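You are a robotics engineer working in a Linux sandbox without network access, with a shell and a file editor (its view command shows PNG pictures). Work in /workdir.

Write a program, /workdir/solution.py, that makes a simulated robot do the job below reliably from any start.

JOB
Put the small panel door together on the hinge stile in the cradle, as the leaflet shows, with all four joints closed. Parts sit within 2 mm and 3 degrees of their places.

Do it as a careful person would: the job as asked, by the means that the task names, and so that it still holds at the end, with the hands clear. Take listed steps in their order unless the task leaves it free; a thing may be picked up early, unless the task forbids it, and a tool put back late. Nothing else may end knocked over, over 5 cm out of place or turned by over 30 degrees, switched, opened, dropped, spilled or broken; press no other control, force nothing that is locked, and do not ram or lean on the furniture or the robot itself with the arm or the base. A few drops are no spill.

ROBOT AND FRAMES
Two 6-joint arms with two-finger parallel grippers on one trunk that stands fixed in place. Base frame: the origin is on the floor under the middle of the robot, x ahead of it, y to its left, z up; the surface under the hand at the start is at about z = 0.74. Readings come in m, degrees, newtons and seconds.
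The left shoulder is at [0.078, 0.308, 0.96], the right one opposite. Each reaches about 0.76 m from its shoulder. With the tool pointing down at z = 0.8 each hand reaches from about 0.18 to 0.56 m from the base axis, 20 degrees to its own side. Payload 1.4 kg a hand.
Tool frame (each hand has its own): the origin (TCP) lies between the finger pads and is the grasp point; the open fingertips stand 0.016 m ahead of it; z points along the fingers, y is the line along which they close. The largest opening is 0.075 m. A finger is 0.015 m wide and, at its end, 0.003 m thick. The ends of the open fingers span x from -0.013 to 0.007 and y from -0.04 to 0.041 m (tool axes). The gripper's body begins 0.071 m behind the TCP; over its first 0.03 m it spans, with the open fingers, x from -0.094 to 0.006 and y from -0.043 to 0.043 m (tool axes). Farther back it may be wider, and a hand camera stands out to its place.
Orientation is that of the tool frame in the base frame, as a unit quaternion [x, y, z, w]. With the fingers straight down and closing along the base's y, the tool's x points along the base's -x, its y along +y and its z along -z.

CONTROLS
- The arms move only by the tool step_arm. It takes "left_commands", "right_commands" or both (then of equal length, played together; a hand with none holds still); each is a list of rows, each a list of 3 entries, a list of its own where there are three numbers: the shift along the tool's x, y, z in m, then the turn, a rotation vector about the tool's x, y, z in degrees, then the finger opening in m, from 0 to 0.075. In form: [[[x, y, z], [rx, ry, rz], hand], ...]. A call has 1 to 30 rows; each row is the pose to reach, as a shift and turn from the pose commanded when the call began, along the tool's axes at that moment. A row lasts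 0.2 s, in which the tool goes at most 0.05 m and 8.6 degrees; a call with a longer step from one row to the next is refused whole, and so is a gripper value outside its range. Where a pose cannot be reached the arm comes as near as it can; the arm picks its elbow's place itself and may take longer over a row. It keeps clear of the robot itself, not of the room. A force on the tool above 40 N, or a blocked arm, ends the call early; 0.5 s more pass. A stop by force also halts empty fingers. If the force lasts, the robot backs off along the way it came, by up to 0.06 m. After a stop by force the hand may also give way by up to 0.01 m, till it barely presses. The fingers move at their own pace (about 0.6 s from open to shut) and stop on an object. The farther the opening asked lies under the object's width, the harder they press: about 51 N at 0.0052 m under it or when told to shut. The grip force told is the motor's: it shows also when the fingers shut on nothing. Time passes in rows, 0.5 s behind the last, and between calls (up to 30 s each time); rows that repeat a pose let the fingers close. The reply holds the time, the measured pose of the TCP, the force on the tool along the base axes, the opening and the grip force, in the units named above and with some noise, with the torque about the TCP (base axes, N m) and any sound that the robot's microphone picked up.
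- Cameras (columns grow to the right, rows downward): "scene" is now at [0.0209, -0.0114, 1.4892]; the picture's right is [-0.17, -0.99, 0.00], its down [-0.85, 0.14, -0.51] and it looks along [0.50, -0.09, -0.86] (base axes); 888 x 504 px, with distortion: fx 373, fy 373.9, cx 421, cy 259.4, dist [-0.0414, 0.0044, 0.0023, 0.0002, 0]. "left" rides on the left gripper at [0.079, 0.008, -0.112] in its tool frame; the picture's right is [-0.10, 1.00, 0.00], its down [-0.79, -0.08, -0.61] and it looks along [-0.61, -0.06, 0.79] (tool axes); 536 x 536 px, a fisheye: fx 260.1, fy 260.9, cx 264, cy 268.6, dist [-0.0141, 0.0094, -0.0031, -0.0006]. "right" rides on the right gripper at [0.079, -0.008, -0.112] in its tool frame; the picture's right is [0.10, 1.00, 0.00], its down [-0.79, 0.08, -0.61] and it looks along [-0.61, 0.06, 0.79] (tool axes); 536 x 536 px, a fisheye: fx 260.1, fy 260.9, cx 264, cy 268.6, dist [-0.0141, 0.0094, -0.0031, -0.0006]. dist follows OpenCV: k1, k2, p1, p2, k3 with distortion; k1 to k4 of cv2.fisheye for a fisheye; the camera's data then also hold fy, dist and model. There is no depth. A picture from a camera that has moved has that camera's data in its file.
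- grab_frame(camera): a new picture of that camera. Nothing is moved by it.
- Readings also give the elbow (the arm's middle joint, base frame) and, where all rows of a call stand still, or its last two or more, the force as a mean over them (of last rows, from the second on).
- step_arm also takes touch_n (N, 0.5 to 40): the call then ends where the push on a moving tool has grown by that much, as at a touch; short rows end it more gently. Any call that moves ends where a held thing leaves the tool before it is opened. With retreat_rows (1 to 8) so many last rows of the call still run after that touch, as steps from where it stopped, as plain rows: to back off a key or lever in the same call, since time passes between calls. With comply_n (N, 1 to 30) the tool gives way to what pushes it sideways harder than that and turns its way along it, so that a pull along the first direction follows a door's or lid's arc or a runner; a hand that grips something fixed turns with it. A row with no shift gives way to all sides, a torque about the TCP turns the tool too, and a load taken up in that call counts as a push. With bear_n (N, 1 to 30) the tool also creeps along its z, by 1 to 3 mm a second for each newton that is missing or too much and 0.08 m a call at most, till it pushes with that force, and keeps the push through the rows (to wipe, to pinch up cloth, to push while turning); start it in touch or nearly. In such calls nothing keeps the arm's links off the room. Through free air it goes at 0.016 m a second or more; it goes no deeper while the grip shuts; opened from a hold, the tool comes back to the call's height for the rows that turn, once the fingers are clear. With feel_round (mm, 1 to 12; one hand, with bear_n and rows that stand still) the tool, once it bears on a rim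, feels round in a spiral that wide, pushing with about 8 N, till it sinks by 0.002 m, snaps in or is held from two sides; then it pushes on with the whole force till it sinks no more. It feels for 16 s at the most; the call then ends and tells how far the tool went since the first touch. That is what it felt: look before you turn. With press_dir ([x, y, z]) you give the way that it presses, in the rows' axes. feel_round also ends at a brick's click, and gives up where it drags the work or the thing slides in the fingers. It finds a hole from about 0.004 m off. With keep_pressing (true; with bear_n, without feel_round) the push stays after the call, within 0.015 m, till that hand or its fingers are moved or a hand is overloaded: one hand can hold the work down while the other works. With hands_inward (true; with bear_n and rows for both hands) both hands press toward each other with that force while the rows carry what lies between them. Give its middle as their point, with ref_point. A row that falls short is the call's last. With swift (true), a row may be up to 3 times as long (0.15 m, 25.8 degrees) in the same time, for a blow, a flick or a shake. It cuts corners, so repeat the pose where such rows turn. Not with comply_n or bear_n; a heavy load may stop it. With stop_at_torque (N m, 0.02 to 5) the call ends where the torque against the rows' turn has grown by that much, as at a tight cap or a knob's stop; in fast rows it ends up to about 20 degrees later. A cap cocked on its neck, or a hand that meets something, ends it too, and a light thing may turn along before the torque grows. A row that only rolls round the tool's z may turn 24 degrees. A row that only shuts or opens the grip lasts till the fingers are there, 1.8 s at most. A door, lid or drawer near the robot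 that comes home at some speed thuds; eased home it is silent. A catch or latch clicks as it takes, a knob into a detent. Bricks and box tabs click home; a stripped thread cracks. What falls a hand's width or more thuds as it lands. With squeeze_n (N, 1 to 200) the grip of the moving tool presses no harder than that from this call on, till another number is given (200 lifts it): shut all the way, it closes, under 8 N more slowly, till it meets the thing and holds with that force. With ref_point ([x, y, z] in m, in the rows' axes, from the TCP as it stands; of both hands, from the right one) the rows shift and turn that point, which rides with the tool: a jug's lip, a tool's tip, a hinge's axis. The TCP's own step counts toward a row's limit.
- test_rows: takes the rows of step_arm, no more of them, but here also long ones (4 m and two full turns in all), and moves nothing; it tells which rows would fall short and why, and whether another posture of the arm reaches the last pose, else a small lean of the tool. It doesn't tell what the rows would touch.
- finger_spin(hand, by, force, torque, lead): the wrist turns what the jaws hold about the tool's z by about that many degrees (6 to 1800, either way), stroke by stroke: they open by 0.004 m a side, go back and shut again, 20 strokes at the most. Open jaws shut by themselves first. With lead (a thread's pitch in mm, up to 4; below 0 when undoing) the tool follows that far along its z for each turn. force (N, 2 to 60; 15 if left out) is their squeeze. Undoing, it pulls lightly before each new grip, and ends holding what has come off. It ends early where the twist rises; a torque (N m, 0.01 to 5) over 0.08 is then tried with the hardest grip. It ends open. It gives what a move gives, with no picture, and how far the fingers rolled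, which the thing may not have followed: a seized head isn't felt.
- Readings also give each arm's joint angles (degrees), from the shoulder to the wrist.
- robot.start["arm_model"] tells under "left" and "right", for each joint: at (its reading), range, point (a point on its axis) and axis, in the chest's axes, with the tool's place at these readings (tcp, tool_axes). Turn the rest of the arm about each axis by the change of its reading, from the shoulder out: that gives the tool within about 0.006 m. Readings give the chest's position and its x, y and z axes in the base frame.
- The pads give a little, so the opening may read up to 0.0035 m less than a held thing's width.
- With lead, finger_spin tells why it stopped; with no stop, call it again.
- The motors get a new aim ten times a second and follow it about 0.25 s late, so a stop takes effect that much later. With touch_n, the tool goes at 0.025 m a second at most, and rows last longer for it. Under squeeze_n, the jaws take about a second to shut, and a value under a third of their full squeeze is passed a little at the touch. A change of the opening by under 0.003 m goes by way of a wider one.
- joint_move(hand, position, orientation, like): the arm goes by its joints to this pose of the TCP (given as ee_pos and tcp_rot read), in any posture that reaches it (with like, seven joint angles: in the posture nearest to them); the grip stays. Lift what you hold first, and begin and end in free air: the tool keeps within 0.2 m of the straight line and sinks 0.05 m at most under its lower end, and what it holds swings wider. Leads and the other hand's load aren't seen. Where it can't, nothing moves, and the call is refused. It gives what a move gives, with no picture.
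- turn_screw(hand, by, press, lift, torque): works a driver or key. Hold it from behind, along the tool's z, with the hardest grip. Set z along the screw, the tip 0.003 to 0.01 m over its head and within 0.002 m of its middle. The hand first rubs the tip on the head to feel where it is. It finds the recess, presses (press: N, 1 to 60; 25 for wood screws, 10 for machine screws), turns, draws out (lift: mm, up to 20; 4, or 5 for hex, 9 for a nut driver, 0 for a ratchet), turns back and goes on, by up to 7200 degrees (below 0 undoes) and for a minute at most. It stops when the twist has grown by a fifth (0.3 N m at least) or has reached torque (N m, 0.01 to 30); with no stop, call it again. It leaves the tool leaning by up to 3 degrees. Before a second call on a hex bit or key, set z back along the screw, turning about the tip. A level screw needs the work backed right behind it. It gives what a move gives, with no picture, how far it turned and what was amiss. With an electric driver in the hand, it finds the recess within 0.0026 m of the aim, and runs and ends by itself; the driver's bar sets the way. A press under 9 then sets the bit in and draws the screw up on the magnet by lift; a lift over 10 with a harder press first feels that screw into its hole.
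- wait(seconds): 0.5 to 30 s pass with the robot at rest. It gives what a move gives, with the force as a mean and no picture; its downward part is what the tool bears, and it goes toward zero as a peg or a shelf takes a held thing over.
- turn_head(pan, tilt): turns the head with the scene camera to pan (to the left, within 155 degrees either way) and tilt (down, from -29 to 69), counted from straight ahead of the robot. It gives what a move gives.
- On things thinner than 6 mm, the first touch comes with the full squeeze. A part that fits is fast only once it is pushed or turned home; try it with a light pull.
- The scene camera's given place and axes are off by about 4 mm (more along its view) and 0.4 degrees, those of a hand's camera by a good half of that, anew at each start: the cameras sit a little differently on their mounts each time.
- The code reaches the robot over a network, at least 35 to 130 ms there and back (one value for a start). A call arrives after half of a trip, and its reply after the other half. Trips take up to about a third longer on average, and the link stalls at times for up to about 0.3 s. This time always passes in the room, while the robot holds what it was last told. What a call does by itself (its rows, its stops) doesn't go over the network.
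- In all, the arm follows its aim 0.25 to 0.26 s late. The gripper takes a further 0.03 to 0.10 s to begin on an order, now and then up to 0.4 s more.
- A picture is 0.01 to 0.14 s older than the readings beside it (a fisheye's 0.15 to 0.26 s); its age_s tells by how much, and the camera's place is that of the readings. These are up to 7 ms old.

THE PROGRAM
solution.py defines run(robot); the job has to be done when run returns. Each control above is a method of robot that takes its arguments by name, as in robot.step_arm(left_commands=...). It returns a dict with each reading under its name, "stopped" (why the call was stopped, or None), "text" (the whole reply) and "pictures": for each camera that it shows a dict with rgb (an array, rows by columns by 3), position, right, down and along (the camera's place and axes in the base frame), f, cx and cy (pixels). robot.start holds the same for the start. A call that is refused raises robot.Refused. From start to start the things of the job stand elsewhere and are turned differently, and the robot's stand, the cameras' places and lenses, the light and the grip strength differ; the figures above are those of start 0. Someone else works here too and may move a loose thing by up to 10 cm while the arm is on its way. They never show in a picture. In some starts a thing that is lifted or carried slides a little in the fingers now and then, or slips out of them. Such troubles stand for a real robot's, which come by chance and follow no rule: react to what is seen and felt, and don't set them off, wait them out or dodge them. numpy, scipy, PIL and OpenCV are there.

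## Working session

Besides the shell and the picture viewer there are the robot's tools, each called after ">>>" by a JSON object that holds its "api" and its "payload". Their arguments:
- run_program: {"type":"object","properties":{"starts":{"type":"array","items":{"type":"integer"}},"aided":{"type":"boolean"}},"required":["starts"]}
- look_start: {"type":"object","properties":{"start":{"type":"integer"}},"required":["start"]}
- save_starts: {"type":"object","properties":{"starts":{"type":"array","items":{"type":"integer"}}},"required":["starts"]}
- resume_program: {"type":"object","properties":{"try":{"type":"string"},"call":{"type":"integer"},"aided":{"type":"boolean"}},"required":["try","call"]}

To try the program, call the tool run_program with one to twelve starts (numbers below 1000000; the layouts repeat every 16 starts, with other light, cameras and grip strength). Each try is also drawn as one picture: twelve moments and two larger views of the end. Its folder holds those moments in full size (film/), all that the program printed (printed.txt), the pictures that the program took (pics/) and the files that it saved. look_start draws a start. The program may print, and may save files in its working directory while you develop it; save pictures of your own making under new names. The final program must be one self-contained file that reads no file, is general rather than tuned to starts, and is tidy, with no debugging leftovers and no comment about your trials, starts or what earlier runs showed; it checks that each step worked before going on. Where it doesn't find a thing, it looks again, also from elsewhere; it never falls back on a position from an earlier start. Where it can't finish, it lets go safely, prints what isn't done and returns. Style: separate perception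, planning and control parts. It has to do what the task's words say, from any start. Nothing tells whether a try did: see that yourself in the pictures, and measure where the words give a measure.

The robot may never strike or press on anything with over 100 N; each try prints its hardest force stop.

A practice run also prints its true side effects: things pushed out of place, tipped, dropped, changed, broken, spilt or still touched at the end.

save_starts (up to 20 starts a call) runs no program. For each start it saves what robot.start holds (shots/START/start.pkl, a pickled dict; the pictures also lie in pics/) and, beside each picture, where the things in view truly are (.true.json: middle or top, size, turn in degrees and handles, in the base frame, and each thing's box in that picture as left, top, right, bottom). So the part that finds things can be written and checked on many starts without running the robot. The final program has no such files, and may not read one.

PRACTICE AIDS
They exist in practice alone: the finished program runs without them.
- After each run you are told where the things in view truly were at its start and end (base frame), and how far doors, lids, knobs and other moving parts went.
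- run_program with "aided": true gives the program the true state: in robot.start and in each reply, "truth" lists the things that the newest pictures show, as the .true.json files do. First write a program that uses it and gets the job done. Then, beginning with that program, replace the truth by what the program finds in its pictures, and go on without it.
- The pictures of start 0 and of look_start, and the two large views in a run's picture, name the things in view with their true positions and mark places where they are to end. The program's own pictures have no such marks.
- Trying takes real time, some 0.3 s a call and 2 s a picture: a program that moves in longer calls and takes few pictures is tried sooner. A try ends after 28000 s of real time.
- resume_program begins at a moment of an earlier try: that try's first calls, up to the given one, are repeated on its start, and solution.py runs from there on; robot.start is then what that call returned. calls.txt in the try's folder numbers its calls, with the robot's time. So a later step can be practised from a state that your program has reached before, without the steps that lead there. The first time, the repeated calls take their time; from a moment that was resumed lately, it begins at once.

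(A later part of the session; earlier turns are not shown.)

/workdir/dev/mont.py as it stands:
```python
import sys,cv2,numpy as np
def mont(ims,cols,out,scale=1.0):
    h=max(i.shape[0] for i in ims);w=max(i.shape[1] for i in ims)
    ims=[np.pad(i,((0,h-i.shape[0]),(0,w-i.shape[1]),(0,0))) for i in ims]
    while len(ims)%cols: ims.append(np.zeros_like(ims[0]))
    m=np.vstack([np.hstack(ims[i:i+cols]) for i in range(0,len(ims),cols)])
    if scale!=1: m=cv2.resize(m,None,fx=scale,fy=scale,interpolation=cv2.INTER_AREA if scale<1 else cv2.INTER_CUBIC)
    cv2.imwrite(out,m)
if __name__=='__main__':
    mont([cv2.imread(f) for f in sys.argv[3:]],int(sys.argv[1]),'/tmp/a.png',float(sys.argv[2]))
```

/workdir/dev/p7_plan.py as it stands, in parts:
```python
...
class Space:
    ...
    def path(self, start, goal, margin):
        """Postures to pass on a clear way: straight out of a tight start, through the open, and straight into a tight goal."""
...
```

>>> {"api": "run_program", "payload": {"starts": [5014,5016,5019,5021,5028,5036,5041,5046,5048,5051,5053,5065], "aided": false}}

```text
start 5014: the program ran to its end; ended at 684 s after 321 calls; force stops 0; side effects: none; picture: runs/050_start5014/film.png
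truly, at the start (base frame, m): door rail middle [0.528, 0.238, 0.749], turned -75.0 degrees; door rail middle [0.507, 0.254, 0.77], turned 9.0 degrees; plywood panel middle [0.492, -0.222, 0.81], turned 5.0 degrees; plain stile middle [0.498, -0.302, 0.78], turned 5.0 degrees; panel rest middle [0.495, -0.262, 0.755], turned 5.0 degrees; rail rest middle [0.55, 0.38, 0.755], turned -81.0 degrees
truly, at the end (base frame, m): door rail middle [0.55, 0.157, 0.852], turned -90.0 degrees; door rail middle [0.55, -0.078, 0.852], turned 90.0 degrees; plywood panel middle [0.55, 0.038, 0.851], turned 90.0 degrees; plain stile middle [0.55, 0.039, 0.929], turned 90.0 degrees; panel rest middle [0.495, -0.262, 0.755], turned 5.0 degrees; rail rest middle [0.55, 0.38, 0.755], turned -82.0 degrees
The door is together and its joints are closed.

start 5016: the program ran to its end; ended at 1005 s after 448 calls; force stops 0; side effects: none; picture: runs/050_start5016/film.png
truly, at the start (base frame, m): door rail middle [0.581, 0.143, 0.749], turned -140.0 degrees; door rail middle [0.57, 0.166, 0.768], turned -43.0 degrees; plywood panel middle [0.465, -0.202, 0.81], turned -74.0 degrees; plain stile middle [0.388, -0.224, 0.78], turned -74.0 degrees; panel rest middle [0.427, -0.213, 0.755], turned -74.0 degrees; hinge stile middle [0.629, -0.007, 0.774], turned -135.0 degrees
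truly, at the end (base frame, m): door rail middle [0.712, 0.076, 0.852], turned -135.0 degrees; door rail middle [0.546, -0.09, 0.852], turned 45.0 degrees; plywood panel middle [0.63, -0.006, 0.851], turned -135.0 degrees; plain stile middle [0.629, -0.007, 0.929], turned -135.0 degrees; brass door pull middle [-0.011, -0.633, 0.754], turned -40.0 degrees; panel rest middle [0.427, -0.213, 0.755], turned -74.0 degrees; cardboard tray left inner wall middle [-0.097, -0.733, 0.741], turned to 0.0 degrees (shut 90.0, open 0.0)
truly, parts that move: cardboard tray left inner wall turns from 90 (shut) to 0 (open) degrees: 0 at the start, 0 to 0 on the way, 0 at the end
Setback: the rail 2 is not where it was.
Setback: the stile has slipped out of the right hand.
The door is together and its joints are closed.

start 5019: the program ran to its end; ended at 712 s after 338 calls; force stops 0; side effects: none; picture: runs/050_start5019/film.png
truly, at the start (base frame, m): door rail middle [0.489, 0.401, 0.749], turned -175.0 degrees; door rail middle [0.534, 0.157, 0.749], turned -78.0 degrees; plywood panel middle [0.473, -0.267, 0.81], turned -15.0 degrees; plain stile middle [0.452, -0.344, 0.78], turned -15.0 degrees; panel rest middle [0.463, -0.305, 0.755], turned -15.0 degrees; hinge stile middle [0.55, -0.06, 0.774], turned -90.0 degrees; rail rest middle [0.498, 0.268, 0.755], turned -93.0 degrees
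truly, at the end (base frame, m): door rail middle [0.55, -0.178, 0.852], turned 90.0 degrees; door rail middle [0.55, 0.057, 0.852], turned -90.0 degrees; plywood panel middle [0.55, -0.061, 0.851], turned -90.0 degrees; plain stile middle [0.55, -0.061, 0.929], turned 90.0 degrees; panel rest middle [0.463, -0.304, 0.755], turned -15.0 degrees; rail rest middle [0.498, 0.268, 0.755], turned -93.0 degrees
The door is together and its joints are closed.

start 5021: the program ran to its end; ended at 653 s after 305 calls; force stops 0; side effects: none; picture: runs/050_start5021/film.png
truly, at the start (base frame, m): door rail middle [0.397, 0.146, 0.749], turned 18.0 degrees; door rail middle [0.382, 0.387, 0.749], turned -103.0 degrees; plywood panel middle [0.456, -0.203, 0.81], turned 7.0 degrees; plain stile middle [0.466, -0.283, 0.78], turned 7.0 degrees; hinge stile middle [0.5, 0.04, 0.774], turned -90.0 degrees; panel rest middle [0.461, -0.243, 0.755], turned 7.0 degrees; rail rest middle [0.536, 0.333, 0.755], turned -99.0 degrees
truly, at the end (base frame, m): door rail middle [0.5, -0.077, 0.852], turned 90.0 degrees; door rail middle [0.5, 0.158, 0.852], turned -90.0 degrees; plywood panel middle [0.5, 0.041, 0.851], turned 90.0 degrees; plain stile middle [0.5, 0.04, 0.929], turned 90.0 degrees; panel rest middle [0.461, -0.243, 0.755], turned 7.0 degrees; rail rest middle [0.536, 0.333, 0.755], turned -99.0 degrees
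Setback: the rail 2 has slipped out of the left hand.
The door is together and its joints are closed.

start 5028: the program ran to its end; ended at 1430 s after 708 calls; force stops 0; side effects: none; picture: runs/050_start5028/film.png
truly, at the start (base frame, m): door rail middle [0.68, -0.057, 0.749], turned -164.0 degrees; door rail middle [0.556, 0.144, 0.749], turned -101.0 degrees; plywood panel middle [0.516, -0.326, 0.81], turned -14.0 degrees; plain stile middle [0.496, -0.403, 0.78], turned -14.0 degrees; rail rest middle [0.54, 0.23, 0.755], turned -90.0 degrees; panel rest middle [0.506, -0.364, 0.755], turned -14.0 degrees
truly, at the end (base frame, m): door rail middle [0.55, -0.178, 0.852], turned 90.0 degrees; door rail middle [0.549, 0.078, 0.859], turned -90.0 degrees; plywood panel middle [0.55, -0.061, 0.851], turned -90.0 degrees; plain stile middle [0.417, 0.161, 0.762], turned 94.0 degrees; panel rest middle [0.505, -0.364, 0.755], turned -14.0 degrees
Setback: the stile does not go in.
Setback: the rail 2 was lost from sight.
Setback: the rail 2 was lost from sight.
Setback: there is no place to put the panel down.
Setback: there is no place to put the panel down.
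Setback: there is no place to put the panel down.
Setback: there is no place to put the panel down.
Setback: there is no place to put the panel down.
Setback: there is no place to put the panel down.
Setback: there is no place to put the panel down.
Setback: there is no place to put the panel down.
Setback: there is no place to put the panel down.
Setback: there is no place to put the panel down.
Setback: there is no place to put the panel down.
Setback: there is no place to put the panel down.
Setback: there is no place to put the panel down.
Setback: there is no place to put the panel down.
Setback: there is no place to put the panel down.
Setback: there is no place to put the panel down.
Setback: there is no place to put the panel down.
Setback: there is no place to put the panel down.
Setback: there is no place to put the panel down.
Setback: there is no place to put the panel down.
Setback: there is no place to put the panel down.
Setback: there is no place to put the panel down.
Setback: there is no place to put the panel down.
The door is not finished; not in place: rail 2, stile.

start 5036: the program ran to its end; ended at 2202 s after 1032 calls; force stops 0; side effects: none; picture: runs/050_start5036/film.png
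truly, at the start (base frame, m): door rail middle [0.46, 0.025, 0.749], turned 152.0 degrees; door rail middle [0.67, -0.09, 0.774], turned 99.0 degrees; plywood panel middle [0.51, -0.36, 0.81], turned 28.0 degrees; plain stile middle [0.548, -0.43, 0.78], turned 28.0 degrees; rail rest middle [0.59, 0.23, 0.755], turned -90.0 degrees; panel rest middle [0.529, -0.395, 0.755], turned 28.0 degrees
truly, at the end (base frame, m): door rail middle [0.6, -0.178, 0.852], turned 90.0 degrees; door rail middle [0.6, 0.057, 0.852], turned -90.0 degrees; plywood panel middle [0.606, -0.062, 0.859], turned 94.0 degrees; plain stile middle [0.573, -0.417, 0.78], turned 29.0 degrees; panel rest middle [0.529, -0.395, 0.755], turned 29.0 degrees
Setback: the left arm cannot reach.
Setback: the rail 2 is not where it was.
Setback: the panel is not as it should be in the hand.
Setback: the panel is not as it should be in the hand.
Setback: the panel is not where it was put.
Setback: the stile does not go in.
Setback: found no way to bring the panel to its place.
Setback: found no way to bring the panel to its place.
Setback: found no way to bring the panel to its place.
Setback: found no way to bring the panel to its place.
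Setback: found no way to bring the panel to its place.
Setback: found no way to bring the panel to its place.
Setback: found no way to bring the panel to its place.
Setback: found no way to bring the panel to its place.
Setback: found no way to bring the panel to its place.
Setback: found no way to bring the panel to its place.
Setback: found no way to bring the panel to its place.
Setback: found no way to bring the panel to its place.
Setback: found no way to bring the panel to its place.
Setback: found no way to bring the panel to its place.
Setback: found no way to bring the panel to its place.
Setback: found no way to bring the panel to its place.
Setback: found no way to bring the panel to its place.
Setback: found no way to bring the panel to its place.
Setback: found no way to bring the panel to its place.
Setback: found no way to bring the panel to its place.
The door is not finished; not in place: stile.

start 5041: the program ran to its end; ended at 909 s after 400 calls; force stops 0; side effects: none; picture: runs/050_start5041/film.png
truly, at the start (base frame, m): door rail middle [0.545, 0.22, 0.782], turned -16.0 degrees; door rail middle [0.438, 0.007, 0.749], turned -20.0 degrees; plywood panel middle [0.544, -0.199, 0.81], turned -6.0 degrees; plain stile middle [0.535, -0.278, 0.78], turned -6.0 degrees; panel rest middle [0.54, -0.238, 0.755], turned -6.0 degrees; hinge stile middle [0.55, 0.039, 0.774], turned -90.0 degrees; rail rest middle [0.54, 0.33, 0.755], turned -90.0 degrees
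truly, at the end (base frame, m): door rail middle [0.55, 0.158, 0.852], turned -90.0 degrees; door rail middle [0.55, -0.077, 0.852], turned 90.0 degrees; plywood panel middle [0.55, 0.041, 0.851], turned -90.0 degrees; plain stile middle [0.55, 0.041, 0.929], turned 90.0 degrees; rail rest middle [0.54, 0.33, 0.755], turned -90.0 degrees
Setback: the panel has slipped out of the right hand.
The door is together and its joints are closed.

start 5046: the program ran to its end; ended at 871 s after 400 calls; force stops 0; side effects: none; picture: runs/050_start5046/film.png
truly, at the start (base frame, m): door rail middle [0.528, 0.239, 0.749], turned -75.0 degrees; door rail middle [0.506, 0.254, 0.77], turned 9.0 degrees; plywood panel middle [0.492, -0.222, 0.81], turned 5.0 degrees; plain stile middle [0.498, -0.302, 0.78], turned 5.0 degrees; panel rest middle [0.495, -0.262, 0.755], turned 5.0 degrees; hinge stile middle [0.55, 0.04, 0.774], turned -90.0 degrees; rail rest middle [0.55, 0.38, 0.755], turned -81.0 degrees
truly, at the end (base frame, m): door rail middle [0.55, 0.157, 0.852], turned -90.0 degrees; door rail middle [0.55, -0.078, 0.852], turned 90.0 degrees; plywood panel middle [0.55, 0.039, 0.851], turned 90.0 degrees; plain stile middle [0.55, 0.04, 0.929], turned 90.0 degrees; panel rest middle [0.495, -0.262, 0.755], turned 5.0 degrees; rail rest middle [0.55, 0.381, 0.755], turned -82.0 degrees
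Setback: the rail 2 has slipped out of the right hand.
The door is together and its joints are closed.

start 5048: the program ran to its end; ended at 850 s after 369 calls; force stops 0; side effects: none; picture: runs/050_start5048/film.png
truly, at the start (base frame, m): door rail middle [0.581, 0.143, 0.749], turned -140.0 degrees; door rail middle [0.57, 0.166, 0.768], turned -43.0 degrees; plywood panel middle [0.465, -0.202, 0.81], turned -74.0 degrees; plain stile middle [0.388, -0.224, 0.78], turned -74.0 degrees; brass door pull middle [-0.011, -0.633, 0.754], turned -40.0 degrees; panel rest middle [0.427, -0.213, 0.755], turned -74.0 degrees
truly, at the end (base frame, m): door rail middle [0.712, 0.076, 0.852], turned -135.0 degrees; door rail middle [0.546, -0.09, 0.852], turned 45.0 degrees; plywood panel middle [0.629, -0.007, 0.851], turned -135.0 degrees; plain stile middle [0.629, -0.007, 0.929], turned -135.0 degrees; brass door pull middle [-0.011, -0.633, 0.754], turned -40.0 degrees; panel rest middle [0.426, -0.213, 0.755], turned -74.0 degrees; cardboard tray left inner wall middle [-0.097, -0.733, 0.741], turned to 0.0 degrees (shut 90.0, open 0.0)
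truly, parts that move: cardboard tray left inner wall turns from 90 (shut) to 0 (open) degrees: 0 at the start, 0 to 0 on the way, 0 at the end
The door is together and its joints are closed.

start 5051: the program ran to its end; ended at 700 s after 321 calls; force stops 0; side effects: none; picture: runs/050_start5051/film.png
truly, at the start (base frame, m): door rail middle [0.489, 0.401, 0.749], turned -175.0 degrees; door rail middle [0.534, 0.157, 0.749], turned -78.0 degrees; plywood panel middle [0.473, -0.267, 0.81], turned -15.0 degrees; plain stile middle [0.452, -0.344, 0.78], turned -15.0 degrees; rail rest middle [0.498, 0.268, 0.755], turned -93.0 degrees; hinge stile middle [0.55, -0.06, 0.774], turned -90.0 degrees; panel rest middle [0.463, -0.305, 0.755], turned -15.0 degrees
truly, at the end (base frame, m): door rail middle [0.55, -0.178, 0.852], turned 90.0 degrees; door rail middle [0.55, 0.057, 0.852], turned -90.0 degrees; plywood panel middle [0.55, -0.06, 0.851], turned -90.0 degrees; plain stile middle [0.55, -0.06, 0.929], turned 90.0 degrees; panel rest middle [0.463, -0.305, 0.755], turned -15.0 degrees; rail rest middle [0.498, 0.268, 0.755], turned -93.0 degrees
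The door is together and its joints are closed.

start 5053: the program ran to its end; ended at 530 s after 255 calls; force stops 0; side effects: none; picture: runs/050_start5053/film.png
truly, at the start (base frame, m): door rail middle [0.397, 0.146, 0.749], turned 18.0 degrees; door rail middle [0.382, 0.387, 0.749], turned -103.0 degrees; plywood panel middle [0.456, -0.203, 0.81], turned 7.0 degrees; plain stile middle [0.466, -0.283, 0.78], turned 7.0 degrees; panel rest middle [0.461, -0.243, 0.755], turned 7.0 degrees; hinge stile middle [0.5, 0.04, 0.774], turned -90.0 degrees; rail rest middle [0.536, 0.334, 0.755], turned -99.0 degrees
truly, at the end (base frame, m): door rail middle [0.5, -0.077, 0.852], turned 90.0 degrees; door rail middle [0.5, 0.158, 0.852], turned -90.0 degrees; plywood panel middle [0.5, 0.041, 0.851], turned 90.0 degrees; plain stile middle [0.5, 0.041, 0.929], turned 90.0 degrees; panel rest middle [0.461, -0.243, 0.755], turned 7.0 degrees; rail rest middle [0.536, 0.334, 0.755], turned -99.0 degrees
The door is together and its joints are closed.

start 5065: the program ran to its end; ended at 952 s after 437 calls; force stops 0; side effects: none; picture: runs/050_start5065/film.png
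truly, at the start (base frame, m): door rail middle [0.731, 0.353, 0.749], turned -160.0 degrees; door rail middle [0.445, 0.149, 0.749], turned 15.0 degrees; plywood panel middle [0.466, -0.186, 0.81], turned 5.0 degrees; plain stile middle [0.473, -0.266, 0.78], turned 5.0 degrees; rail rest middle [0.472, 0.313, 0.755], turned -78.0 degrees; hinge stile middle [0.55, 0.04, 0.774], turned -90.0 degrees; panel rest middle [0.47, -0.226, 0.755], turned 5.0 degrees
truly, at the end (base frame, m): door rail middle [0.55, -0.078, 0.852], turned 90.0 degrees; door rail middle [0.55, 0.157, 0.852], turned -90.0 degrees; plywood panel middle [0.55, 0.04, 0.851], turned -90.0 degrees; plain stile middle [0.55, 0.04, 0.929], turned 90.0 degrees; rail rest middle [0.472, 0.313, 0.755], turned -78.0 degrees; panel rest middle [0.47, -0.226, 0.755], turned 5.0 degrees
Setback: the rail 2 has slipped out of the left hand.
Setback: the rail 2 has slipped out of the left hand.
Setback: the right arm cannot reach.
The door is together and its joints are closed.
```

View /workdir/runs/050_start5028/film.png

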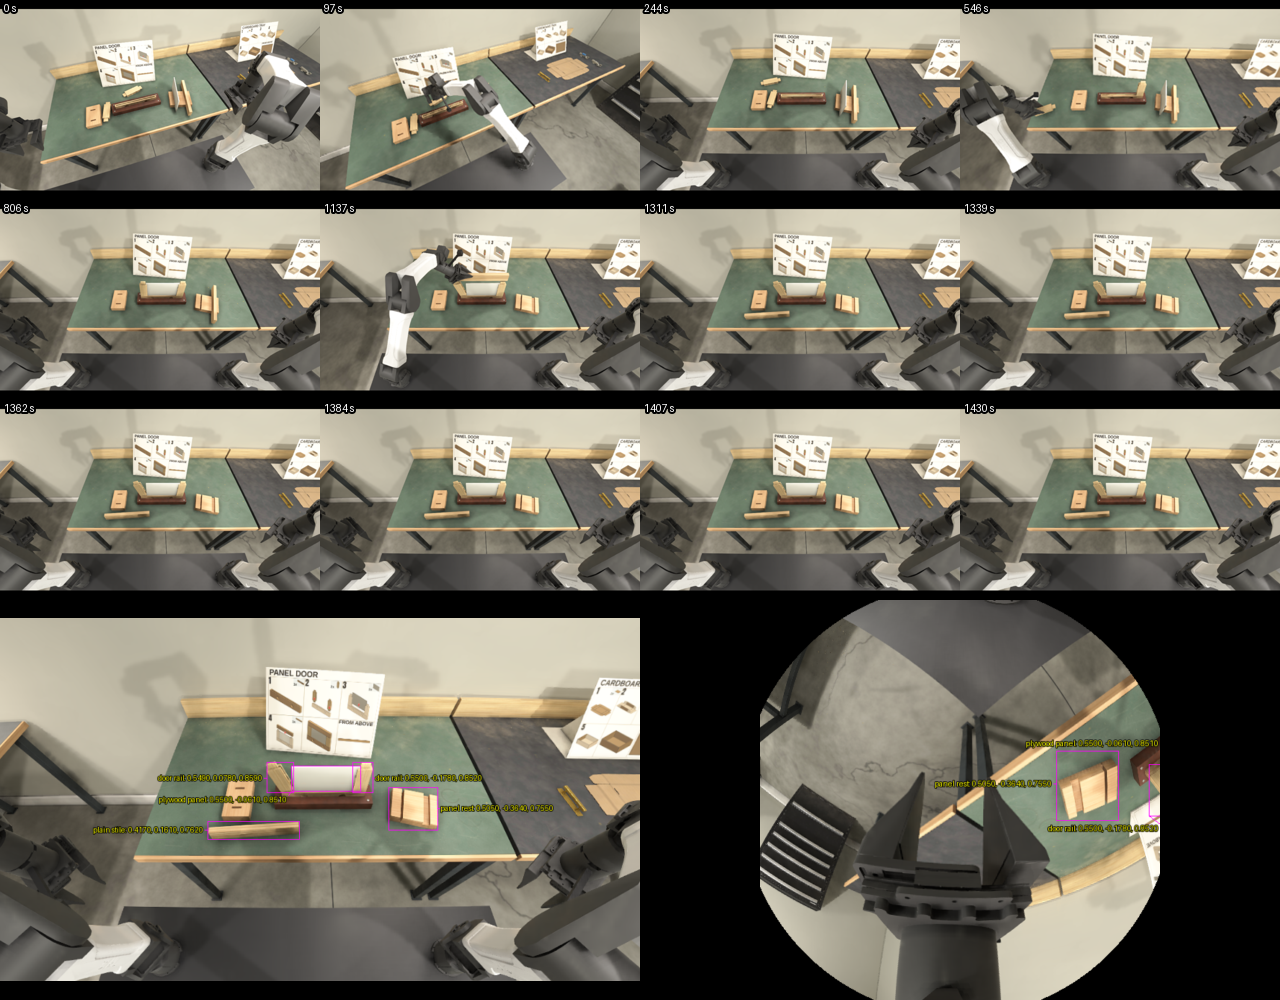

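View /workdir/runs/050_start5036/film.png

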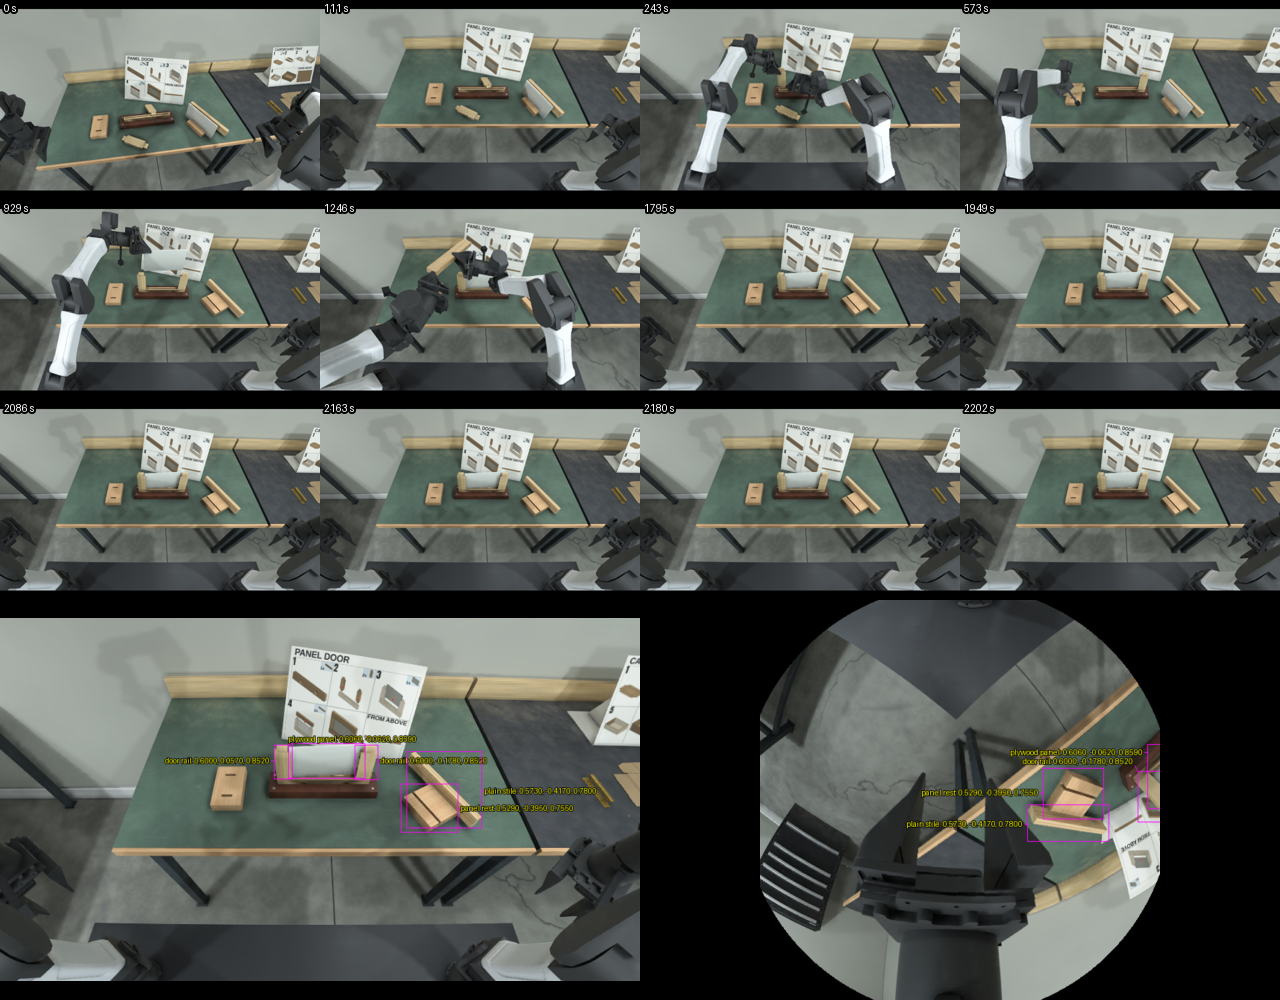

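```bash
cd /workdir; ls runs/050_start5028/pics | wc -l; ls runs/050_start5028/pics | head -8; cat runs/050_start5028/pics/$(ls runs/050_start5028/pics | grep json | sed -n 3p); cat dev/d_log.py dev/v.py; nproc
```

```text
518
000_left.json
000_left.png
000_right.json
000_right.png
000_scene.json
000_scene.png
007_scene.json
007_scene.png
{"position": [0.0246, -0.021, 1.4957], "right": [-0.2859, -0.9583, 0.0], "down": [-0.7766, 0.2317, -0.5859], "along": [0.5614, -0.1675, -0.8104], "f": 358.8, "cx": 421.0, "cy": 259.4, "fy": 359.7, "dist": [-0.0414, 0.0044, 0.0023, 0.0002, 0], "model": "radial", "age_s": 0.033}
import pickle as _pickle, traceback as _tb, time as _time
np.set_printoptions(precision=1,suppress=True,linewidth=170)
class _Logged:
    def __init__(s,r):
        s._r=r;s.start=r.start;s.Refused=r.Refused;s.log=[('start',{},r.start)]
    def __getattr__(s,n):
        f=getattr(s._r,n)
        def g(**k):
            try: r=f(**k)
            except s.Refused as e:
                s.log.append((n,k,{'refused':str(e)}));note('REFUSED',n,str(e)[:200]);raise
            s.log.append((n,k,r))
            if r.get('stopped'): note('STOP',str(r['stopped'])[:150])
            return r
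        return g
_run=run
def run(robot):
    global _calls,_OUT
    r=_Logged(robot);t=_time.process_time();_OUT=getattr(robot,'out','.') if type(robot).__name__=='Replay' else '.';_calls=lambda:len(r.log)-1
    try: _run(r)
    except Exception as e: print('CRASH',repr(e)[:200],[(f.name,f.lineno) for f in _tb.extract_tb(e.__traceback__)][-5:])
    finally:
        if _OUT=='.': _pickle.dump(r.log,open('log.pkl','wb'))
        print('calls',len(r.log)-1,'cpu',round(_time.process_time()-t))
# v.py tag call [call...] -> /tmp/a.jpg of the fit pictures
import cv2,numpy as np,glob,sys
d=sorted(glob.glob('/workdir/runs/*'+sys.argv[1]))[-1]
a=[cv2.imread(f)[:820] for c in sys.argv[2:] for f in sorted(glob.glob(f'{d}/fit{int(c):03d}_*.jpg'))]
n=min(len(a),2 if len(a) in(2,4) else 3);a+=[a[0]*0]*(-len(a)%n)
im=np.vstack([np.hstack(a[i:i+n]) for i in range(0,len(a),n)]);s=min(1,1400/im.shape[1])
cv2.imwrite('/tmp/a.jpg',cv2.resize(im,None,fx=s,fy=s,interpolation=cv2.INTER_AREA))
2
```

```bash
cd /workdir/dev; cat > pp.py <<'E'
# pp.py tag t0 t1 -> list pics ; pp.py tag -s n n n -> montage
import sys,glob,cv2,numpy as np,os,json
d=sorted(glob.glob('/workdir/runs/*'+sys.argv[1]))[-1]
T={int(l.split()[0]):float(l.split()[1]) for l in open(d+'/calls.txt') if l[0].isdigit()}
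fs=sorted(glob.glob(d+'/pics/*.png'),key=lambda f:int(os.path.basename(f).split('_')[0]))
if sys.argv[2]!='-s':
    o=[]
    for f in fs:
        n,c=os.path.basename(f)[:-4].split('_');n=int(n)
        t=T.get(n,0)
        if float(sys.argv[2])<=t<=float(sys.argv[3]): o.append(f'{n}{c[0]}:{t:.0f}')
    print(' '.join(o))
else:
    a=[]
    for n in sys.argv[3:]:
        for f in fs:
            if int(os.path.basename(f).split('_')[0])==int(n):
                im=cv2.imread(f)
                x0,y0,x1,y1=[int(v) for v in os.environ.get('C','68,0,468,330').split(',')]
                im=im[y0:y1,x0:x1].copy();cv2.putText(im,f'{n} {T[int(n)]:.0f}s',(2,12),0,.45,(0,0,255),1);a.append(im)
    k=int(os.environ.get('K',3));a+=[a[0]*0]*(-len(a)%k)
    im=np.vstack([np.hstack(a[i:i+k]) for i in range(0,len(a),k)]);s=1400/im.shape[1]
    cv2.imwrite('/tmp/a.jpg',cv2.resize(im,None,fx=s,fy=s,interpolation=cv2.INTER_CUBIC))
E
python pp.py 050_start5028 800 1200; echo; python pp.py 050_start5036 800 1300
```

```text
356l:801 357r:806 361l:813 362r:815 365l:825 366r:825 368l:832 369r:832 372l:839 373r:840 375l:844 376r:851 378l:857 379r:857 381l:864 382r:865 384l:870 385r:870 388l:881 389r:884 392l:891 393r:894 395l:898 396r:901 400l:907 401r:909 404s:916 407r:927 412r:938 415r:941 418r:945 421r:949 426r:953 428r:956 432r:963 434s:967 437l:973 441l:982 444l:984 447l:988 450l:996 457l:1006 458r:1006 461l:1012 462r:1013 464l:1019 465r:1019 467l:1022 468r:1025 470l:1025 471r:1028 473l:1028 474r:1031 476l:1031 477r:1034 480l:1036 481r:1037 483l:1042 484r:1045 488l:1053 489r:1053 492l:1057 493r:1057 495l:1065 496r:1065 499l:1073 500r:1073 502l:1079 503r:1082 506l:1086 507r:1086 510l:1095 511r:1095 514l:1104 515r:1104 519l:1108 520r:1114 522l:1117 523r:1117 525l:1120 526r:1120 528l:1123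 529r:1124 531l:1129 532r:1132 535l:1138 536r:1138 539l:1148 540r:1148 542l:1155 543r:1157 546l:1162 547r:1166 550l:1174 551r:1174 555l:1184 556r:1186 558l:1188 559r:1193

338l:810 339r:814 342s:825 346r:833 349r:837 351r:840 353r:844 356r:848 363r:859 364l:862 369l:866 372l:875 374l:879 376l:879 381l:895 389l:906 390r:907 393l:910 394r:911 398l:923 399r:923 402l:931 403r:934 406l:945 407r:945 409l:949 410r:952 412l:952 413r:956 415l:959 416r:960 419l:966 420r:967 422l:971 423r:971 427l:980 428r:986 430l:989 431r:989 434l:993 435r:999 436l:1002 437r:1002 438l:1002 439r:1005 446l:1017 447r:1018 449s:1025 455l:1034 456r:1040 459l:1043 460r:1044 463l:1045 464r:1046 467l:1055 468r:1059 470l:1062 471r:1062 475l:1069 476r:1071 479l:1083 480r:1086 482l:1086 483r:1090 486l:1093 487r:1097 489l:1100 490r:1101 492l:1107 493r:1107 496l:1114 497r:1115 499l:1118 500r:1118 504l:1122 505r:1126 508l:1129 509r:1130 510l:1130 511r:1136 512l:1137 513r:1137 520l:1150 521r:1150 522l:1150 523r:1156 525s:1159 531l:1166 532r:1168 535l:1173 536r:1178 539l:1185 540r:1188 543l:1196 544r:1198 547l:1203 548r:1206 550l:1210 551r:1211 553l:1215 554r:1221 557l:1231 558r:1234 560l:1234 561r:1237 563l:1246 564r:1249 567l:1256 568r:1256 569l:1260 570r:1263 572l:1267 573r:1270 576l:1273 577r:1275 581l:1288 582r:1291
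```

```bash
cd /workdir/dev; K=4 python pp.py 050_start5028 -s 461 462 464 465 480 481 483 484 492 493 499 500 506 507 514 515
```

```text
(no output)
```

View /tmp/a.jpg

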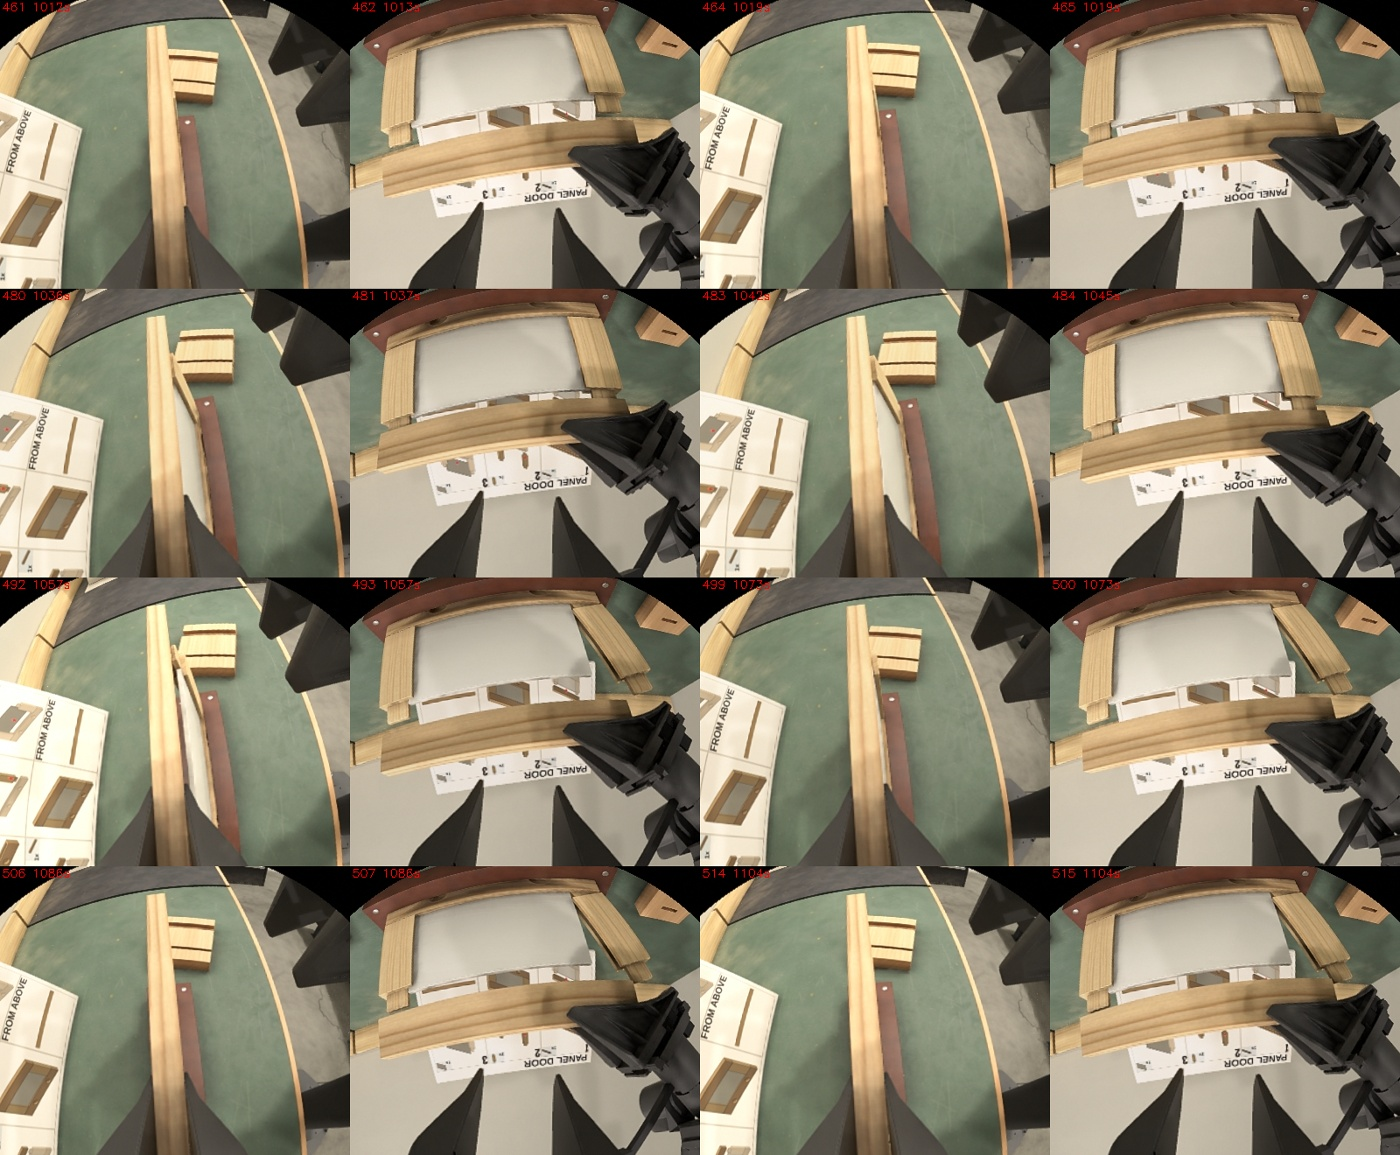

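```bash
cd /workdir/dev; K=4 python pp.py 050_start5036 -s 398 399 406 407 427 428 446 447 486 487 499 500 508 509 522 523
```

```text
(no output)
```

View /tmp/a.jpg

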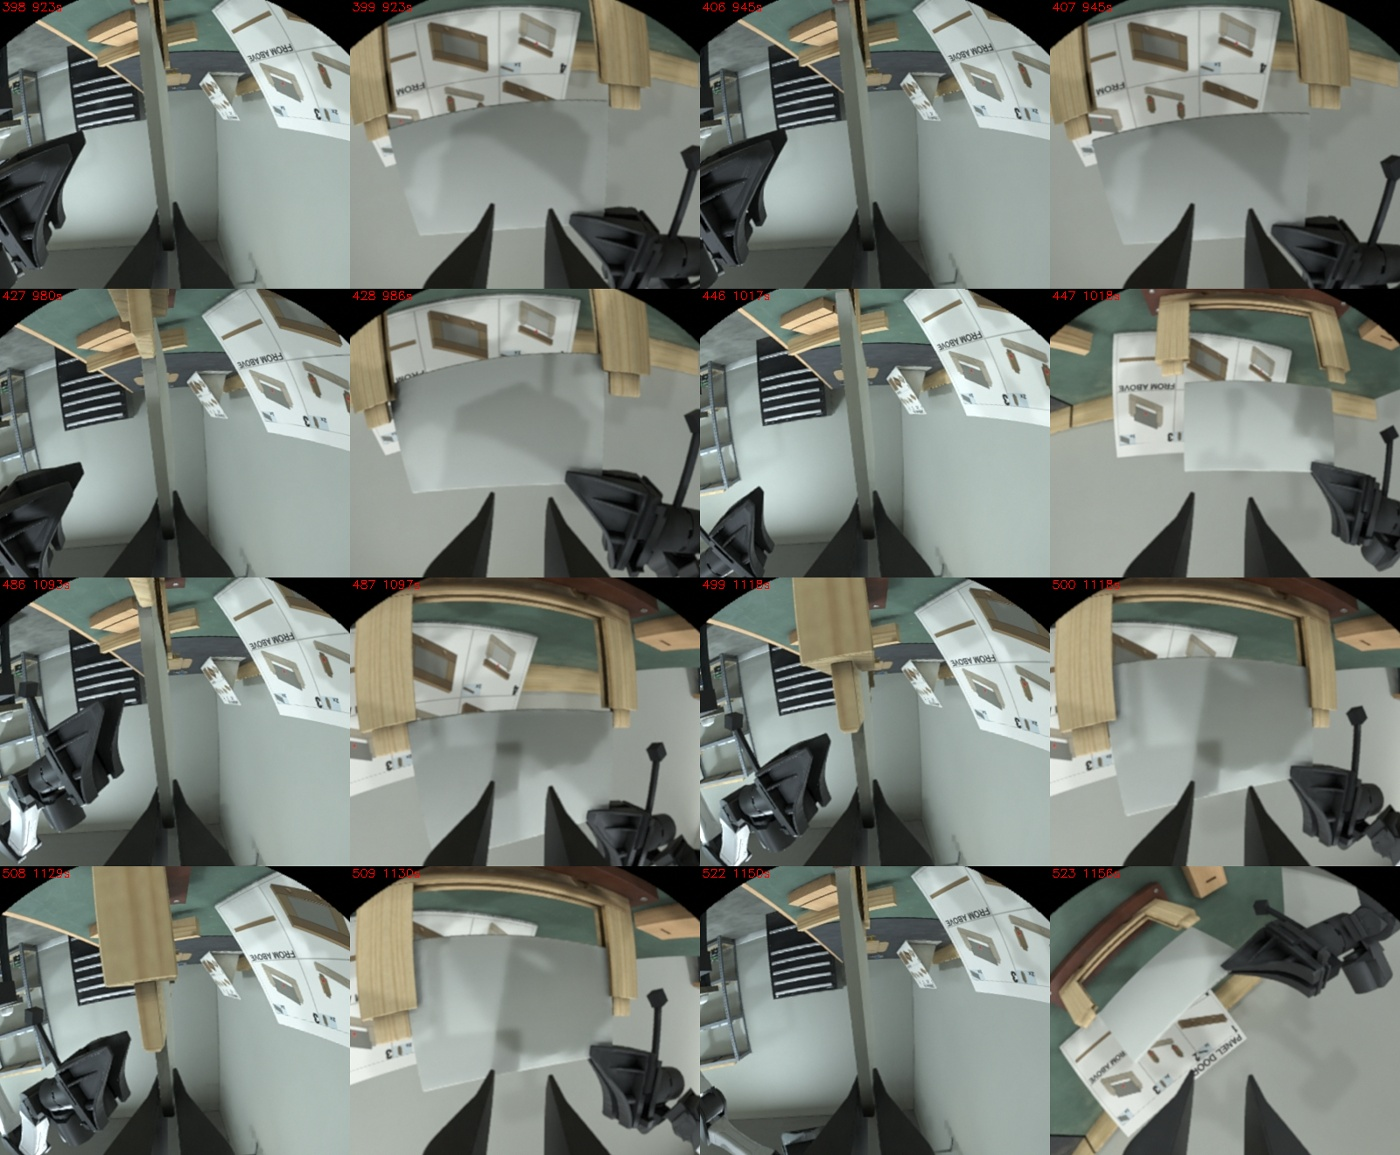

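```bash
cd /workdir/dev; ls -t | head -70 | tr '\n' ' '; echo; cat dv.py d_show.py
```

```text
pp.py bak p7z_steps.py p8z_hands.py panstat.py pantest.py slidetest.py p9_job.py farsim.py s292b.py s292.py d_show.py x_go.py s10.py x_turn.py dragstat.py x_tug.py tuglog.py p8_control.py tugtest.py p6_survey.py p4_vision.py q5.py q4.py q3.py q2.py pics.py p6z_sight.py trk.py p2_parts.py findtest.py rp4.py flattest.py dbgflat.py lean.py e14.py p3_robot.py heldtest.py rp3.py e13.py rp2.py why.py p7_plan.py edge.py flatmap.py outtest.py lgtest.py doortest.py e12.py stiletest.py fits.py slips.py short.py e11.py p1_geo.py p5_calib.py e10.py surveytest.py sliptest.py e9.py t.py e.py plantest.py v.py dv.py n.sh d_log.py e8.py ed.py layouts.pkl 
import glob,os,pickle,sys,json,time
_d=os.path.dirname(os.path.abspath(__file__))
for _f in sorted(glob.glob(_d+'/p[0-9]*_*.py')): exec(compile(open(_f).read(),_f,'exec'))
from mont import mont
np.set_printoptions(precision=2,suppress=True,linewidth=170)
exec(open(_d+'/d_show.py').read())
def frames(run,cam=None):
    L=pickle.load(open(glob.glob(f'{_d}/../runs/{run}*/log.pkl')[0],'rb'));last=None;out=[]
    for n,kw,r in L:
        if 'left_ee_pos' in r: last=r
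        for c,p in r.get('pictures',{}).items():
            if cam in (None,c): out.append((c,p,last,kw))
    return out
def mkview(c,p,last):
    v=View(p);v.side=None if c=='scene' else c
    if v.side:
        v.q=joints(c,v.read@inv(camera_mount(c)))
        v.cover([v.image_of(apply(inv(camera_mount(c)),wire(h))) for h in hand_outline(last[c+'_grip_width'])],3)
    return v
def armcov(v,deg=2.):
    J=jacobian(v.side,v.q,v.T[:3,3]);return J@np.diag((np.array([.5,.5,.5,1,1,1])*deg*DEG)**2)@J.T+spread(2,.3)
def localize(v,bodies,cov,others=()):
    T0=v.T.copy();best=None
    for T in search(v,cov,[v],bodies,others):
        v.T=T;f=Fit([v],bodies,others).loosen(v,cov,T0).solve();s=f.support()
        if best is None or s[0]*s[1]>best[0]: best=(s[0]*s[1],v.T,s,f)
    v.T=best[1];return best[2]
def dims(fits,shape,fixed,names=None):
    """joint solve of plane offsets of a shape"""
    planes=sorted({(k,round(p[k]*1000,2)) for p,q,n1,n2,c in shape.lines for k in range(3) if p[k]==q[k]})
    P=len(planes);H=np.eye(P)*1e4;g=np.zeros(P)
    for f in fits:
        n=6*len(f.nodes);A=np.zeros((n+P,n+P));b=np.zeros(n+P);A[:n,:n]=np.linalg.inv(f.cov)-f.seen
        for e in f.edges:
            pts,gap,w=e.residuals(1.2);sl=e.gradient(pts);J=np.zeros((len(pts),n+P))
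            for node,sg in ((e.body,1),(e.view,-1)):
                if node in f.nodes: J[:,f._columns(node)]=sg*np.hstack([sl,np.cross(pts-node.T[:3,3],sl)])
            if e.body.shape is shape:
                loc=sl@e.body.T[:3,:3]
                for j,(k,c) in enumerate(planes):
                    m=(np.abs(e.local[:,k]*1000-c)<1e-3)&(shape.along[e.index,k]==0);J[m,n+j]=loc[m,k]
            A+=(J.T*w)@J/.36;b+=(J.T*w)@gap/.36
        K=A[n:,:n]@np.linalg.inv(A[:n,:n]);H+=A[n:,n:]-K@A[:n,n:];g+=b[n:]-K@b[:n]
    for j,p in enumerate(planes):
        if p in fixed: H[j,j]+=1e12
    C=np.linalg.inv(H);d=C@g
    print('  '.join(f"{'xyz'[k]}{c:g}:{c+x*1e3:.2f}({s*1e3:.2f})" for (k,c),x,s in zip(planes,d,np.sqrt(np.diag(C)))))
def Y(yaw,p): return pose(rot(UP*yaw*DEG),p)
def truth(i):
    T={}
    for c in ['scene','left','right']:
        for t in json.load(open(f'{_d}/../shots/{i}/pics/000_{c}.true.json'))['things']: T[(t['name'],tuple(t['centre']))]=t
    B={};rails=[]
    for t in T.values():
        n,c=t['name'],np.array(t['centre'])
        if n=='hinge stile': B['cradle']=Body('cradle',CRADLE,Y(t['yaw'],[*c[:2],.797]))
        elif n=='door rail': rails.append(t)
        else:
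            k,sh={'plywood panel':('panel',PANEL),'plain stile':('stile',STILE),'rail rest':('rail rest',RAIL_REST),'panel rest':('panel rest',PANEL_REST)}[n];B[k]=Body(k,sh,Y(t['yaw'],c))
    if 'cradle' not in B: B['cradle']=Body('cradle',CRADLE,Y(-90,{3:[.55,-.01,.797],9:[.55,.04,.797]}[i]))
    return B,rails

def rundir(tag):
    return sorted(glob.glob(f'{_d}/../runs/*{tag}'))[-1]
def getlog(tag): return pickle.load(open(rundir(tag)+'/log.pkl','rb'))

class _Dummy:
    Refused=type('Refused',(Exception,),{})
def state(tag,label):
    return restore(_Dummy(),tag,label)
def show(view,bodies,S=2,crop=None,others=(),pad=25):
    im=view.lens['rgb'][...,::-1].copy()
    im[view.free<.5]=(im[view.free<.5]*.6+[60,0,40]).astype(np.uint8)
    im=cv2.resize(im,None,fx=S,fy=S,interpolation=cv2.INTER_CUBIC);allp=[]
    for b in bodies:
        e=Edges(view,b,[*bodies,*others],spacing=3)
        if not len(e): continue
        e.measure(3);_,gap,w=e.residuals(.8);allp.append(e.pixels)
        for u,ww in zip(e.pixels,w):
            cv2.circle(im,tuple(np.round(((u+.5)*S-.5)*16).astype(int)),16,(255,255,0) if ww>.15 else (255,0,255),-1,cv2.LINE_AA,4)
    if crop is True and allp:
        a=np.vstack(allp);lo=np.maximum(a.min(0)-pad,0).astype(int);hi=(a.max(0)+pad).astype(int);crop=(*lo,*hi)
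    if crop and crop is not True: im=im[int(crop[1]*S):int(crop[3]*S),int(crop[0]*S):int(crop[2]*S)]
    return im
def fitto(im,w,h):
    s=min(w/im.shape[1],h/im.shape[0]);return cv2.resize(im,None,fx=s,fy=s,interpolation=cv2.INTER_AREA if s<1 else cv2.INTER_CUBIC)

_NOTES=[];_SNAP=[0]
def note(*a):
    line=f'[{_calls()}] '+' '.join(str(x) for x in a)
    if _OUT:
        with open(_OUT+'/notes.txt','a') as f: f.write(line+'\n')
    else: print(line)
_calls=lambda:0
_OUT=None
def snap(fit):
    for v in fit.views:
        _SNAP[0]+=1
        cv2.imwrite(f'{_OUT or "/tmp"}/fit{_calls():03d}_{_SNAP[0]%10}.jpg',show(v,fit.bodies,2,others=[b for b in fit.all if b not in fit.bodies]))
import pickle as _pk
def checkpoint(job,label):
    job=JOB
    names={id(v):k for k,v in globals().items() if isinstance(v,(Shape,type)) and getattr(v,'__module__','')!='builtins' and k[0]!='_' and k[0].isupper() and k!='Rotation'}
    class P(_pk.Pickler):
        def persistent_id(s,o):
            if o is job.robot: return 'robot'
            if isinstance(o,(Fit,)): return 'None'
            return names.get(id(o))
    with open(f'{_OUT}/state_{label}.pkl','wb') as f: P(f).dump(job)
    note('CHECKPOINT',label)
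def restore(robot,tag,label):
    import glob
    class U(_pk.Unpickler):
        def find_class(s,m,n): return robot.Refused if n=='Refused' else super().find_class(m,n)
        def persistent_load(s,k): return robot if k=='robot' else None if k=='None' else globals()[k]
    job=U(open(sorted(glob.glob(f'/workdir/runs/{tag}*'))[-1]+f'/state_{label}.pkl','rb')).load();globals()['JOB']=job
    return job
def truths(job):
    out=[]
    for n,k,r in JOB.robot.log[::-1][:60]:
        if 'truth' in r and n in ('grab_frame','start'): out+=r['truth'] if isinstance(r['truth'],list) else r['truth']['things']
    return out
def tru(job,b):
    """true centre of body b relative to the hinge stile, cradle axes, mm"""
    T=truths(job);name={'r':'door rail','p':'plywood panel','s':'plain stile'}[b.name[0]];C=job.sight.named('cradle').T
    h=[t for t in T if t['name']=='hinge stile']
    if h: job._h=np.array([*h[0]['centre'][:2],.797])
    if not hasattr(job,'_h'): return ''
    for t in T:
        d=(t['centre']-job._h)@C[:3,:3];mine=apply(inv(C),b.T[:3,3])
        if t['name']==name and np.linalg.norm(d-mine)<.04: return f"est-true {(mine-d)*1e3} tilt {t['tilt']}"
    return 'no truth'
def true_groove(job,b):
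    if b.shape is STILE: return tru(job,b)+f' zup {b.T[2,2]:.1f}'
    T=[t for t in truths(job) if t['name']=='door rail' and np.linalg.norm(t['centre']-b.T[:3,3])<.022]
    if not T: return 0
    T.sort(key=lambda t:np.linalg.norm(t['centre']-b.T[:3,3]))
    y=T[0]['yaw']*DEG;return np.round(np.cos(y)*b.T[0,0]+np.sin(y)*b.T[1,0])
def say(p,part,C):
    o=f'{p.merit:.1f} '
    for s in p.steps:
        if s[0]=='take': g=s[2];o+=f"take {s[1][0]} w{g.width*1e3:.0f}/{g.opening*1e3:.0f} at{(g.T[:3,3]*1e3).round().astype(int)} tilt{np.degrees(np.arccos(-(part.T@g.T)[2,2])):.0f}; "
        elif s[0]=='fit' and len(s[2].goals)==1: o+=f'lay {s[3][:2,3]}'
        elif s[0]=='fit': o+=f"fit {s[1][0]} x{apply(inv(C),s[3][:3,3])[0]:.1f} z{(10*(inv(C)@s[3]@g.T)[:3,2]).round().astype(int)} short {s[4]*1e3:.0f}"
        
        elif s[0]=='hand_over': g=s[3];o+=f"HAND {s[2][:3,3]} to w{g.width*1e3:.0f} at{(g.T[:3,3]*1e3).round().astype(int)}; "
        else: o+=s[0]+' '+s[1][0]+f' by {s[4]/[MM,MM,DEG]} tilt {np.degrees(np.arccos(-s[2][0][2,2])):.0f} w{s[3]}'
    return o

def dump_faces(sight,fit):
    if not _OUT: return
    for b in fit.bodies:
        if b.shape is not RAIL or fit.support(b)[0]<.4: continue
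        g=(b.groove>3 or b not in sight.bodies) or true_groove(JOB,b)
        for v in fit.views:
            for s in (1,-1):
                P=apply(b.T,[[(s*22.6*MM,y,z) for y in np.linspace(-12,12,49)*MM] for z in np.linspace(-52,52,36)*MM]);px=v.project(P)
                seen=(v.unhidden(P.reshape(-1,3),fit.all).reshape(P.shape[:2])&(sample(v.free,px)>.99))[:,8:-8].all(1)
                if seen.sum()>5:
                    with open(_OUT+'/faces.pkl','ab') as f: _pk.dump(dict(call=_calls(),label=int(g)*s,held=b not in sight.bodies,rgb=sample(v.lens['rgb'].astype(np.float32),px),seen=seen,px=px,eye=apply(inv(b.T),v.T[:3,3]),up=b.T[2,:3],s=s),f)
```

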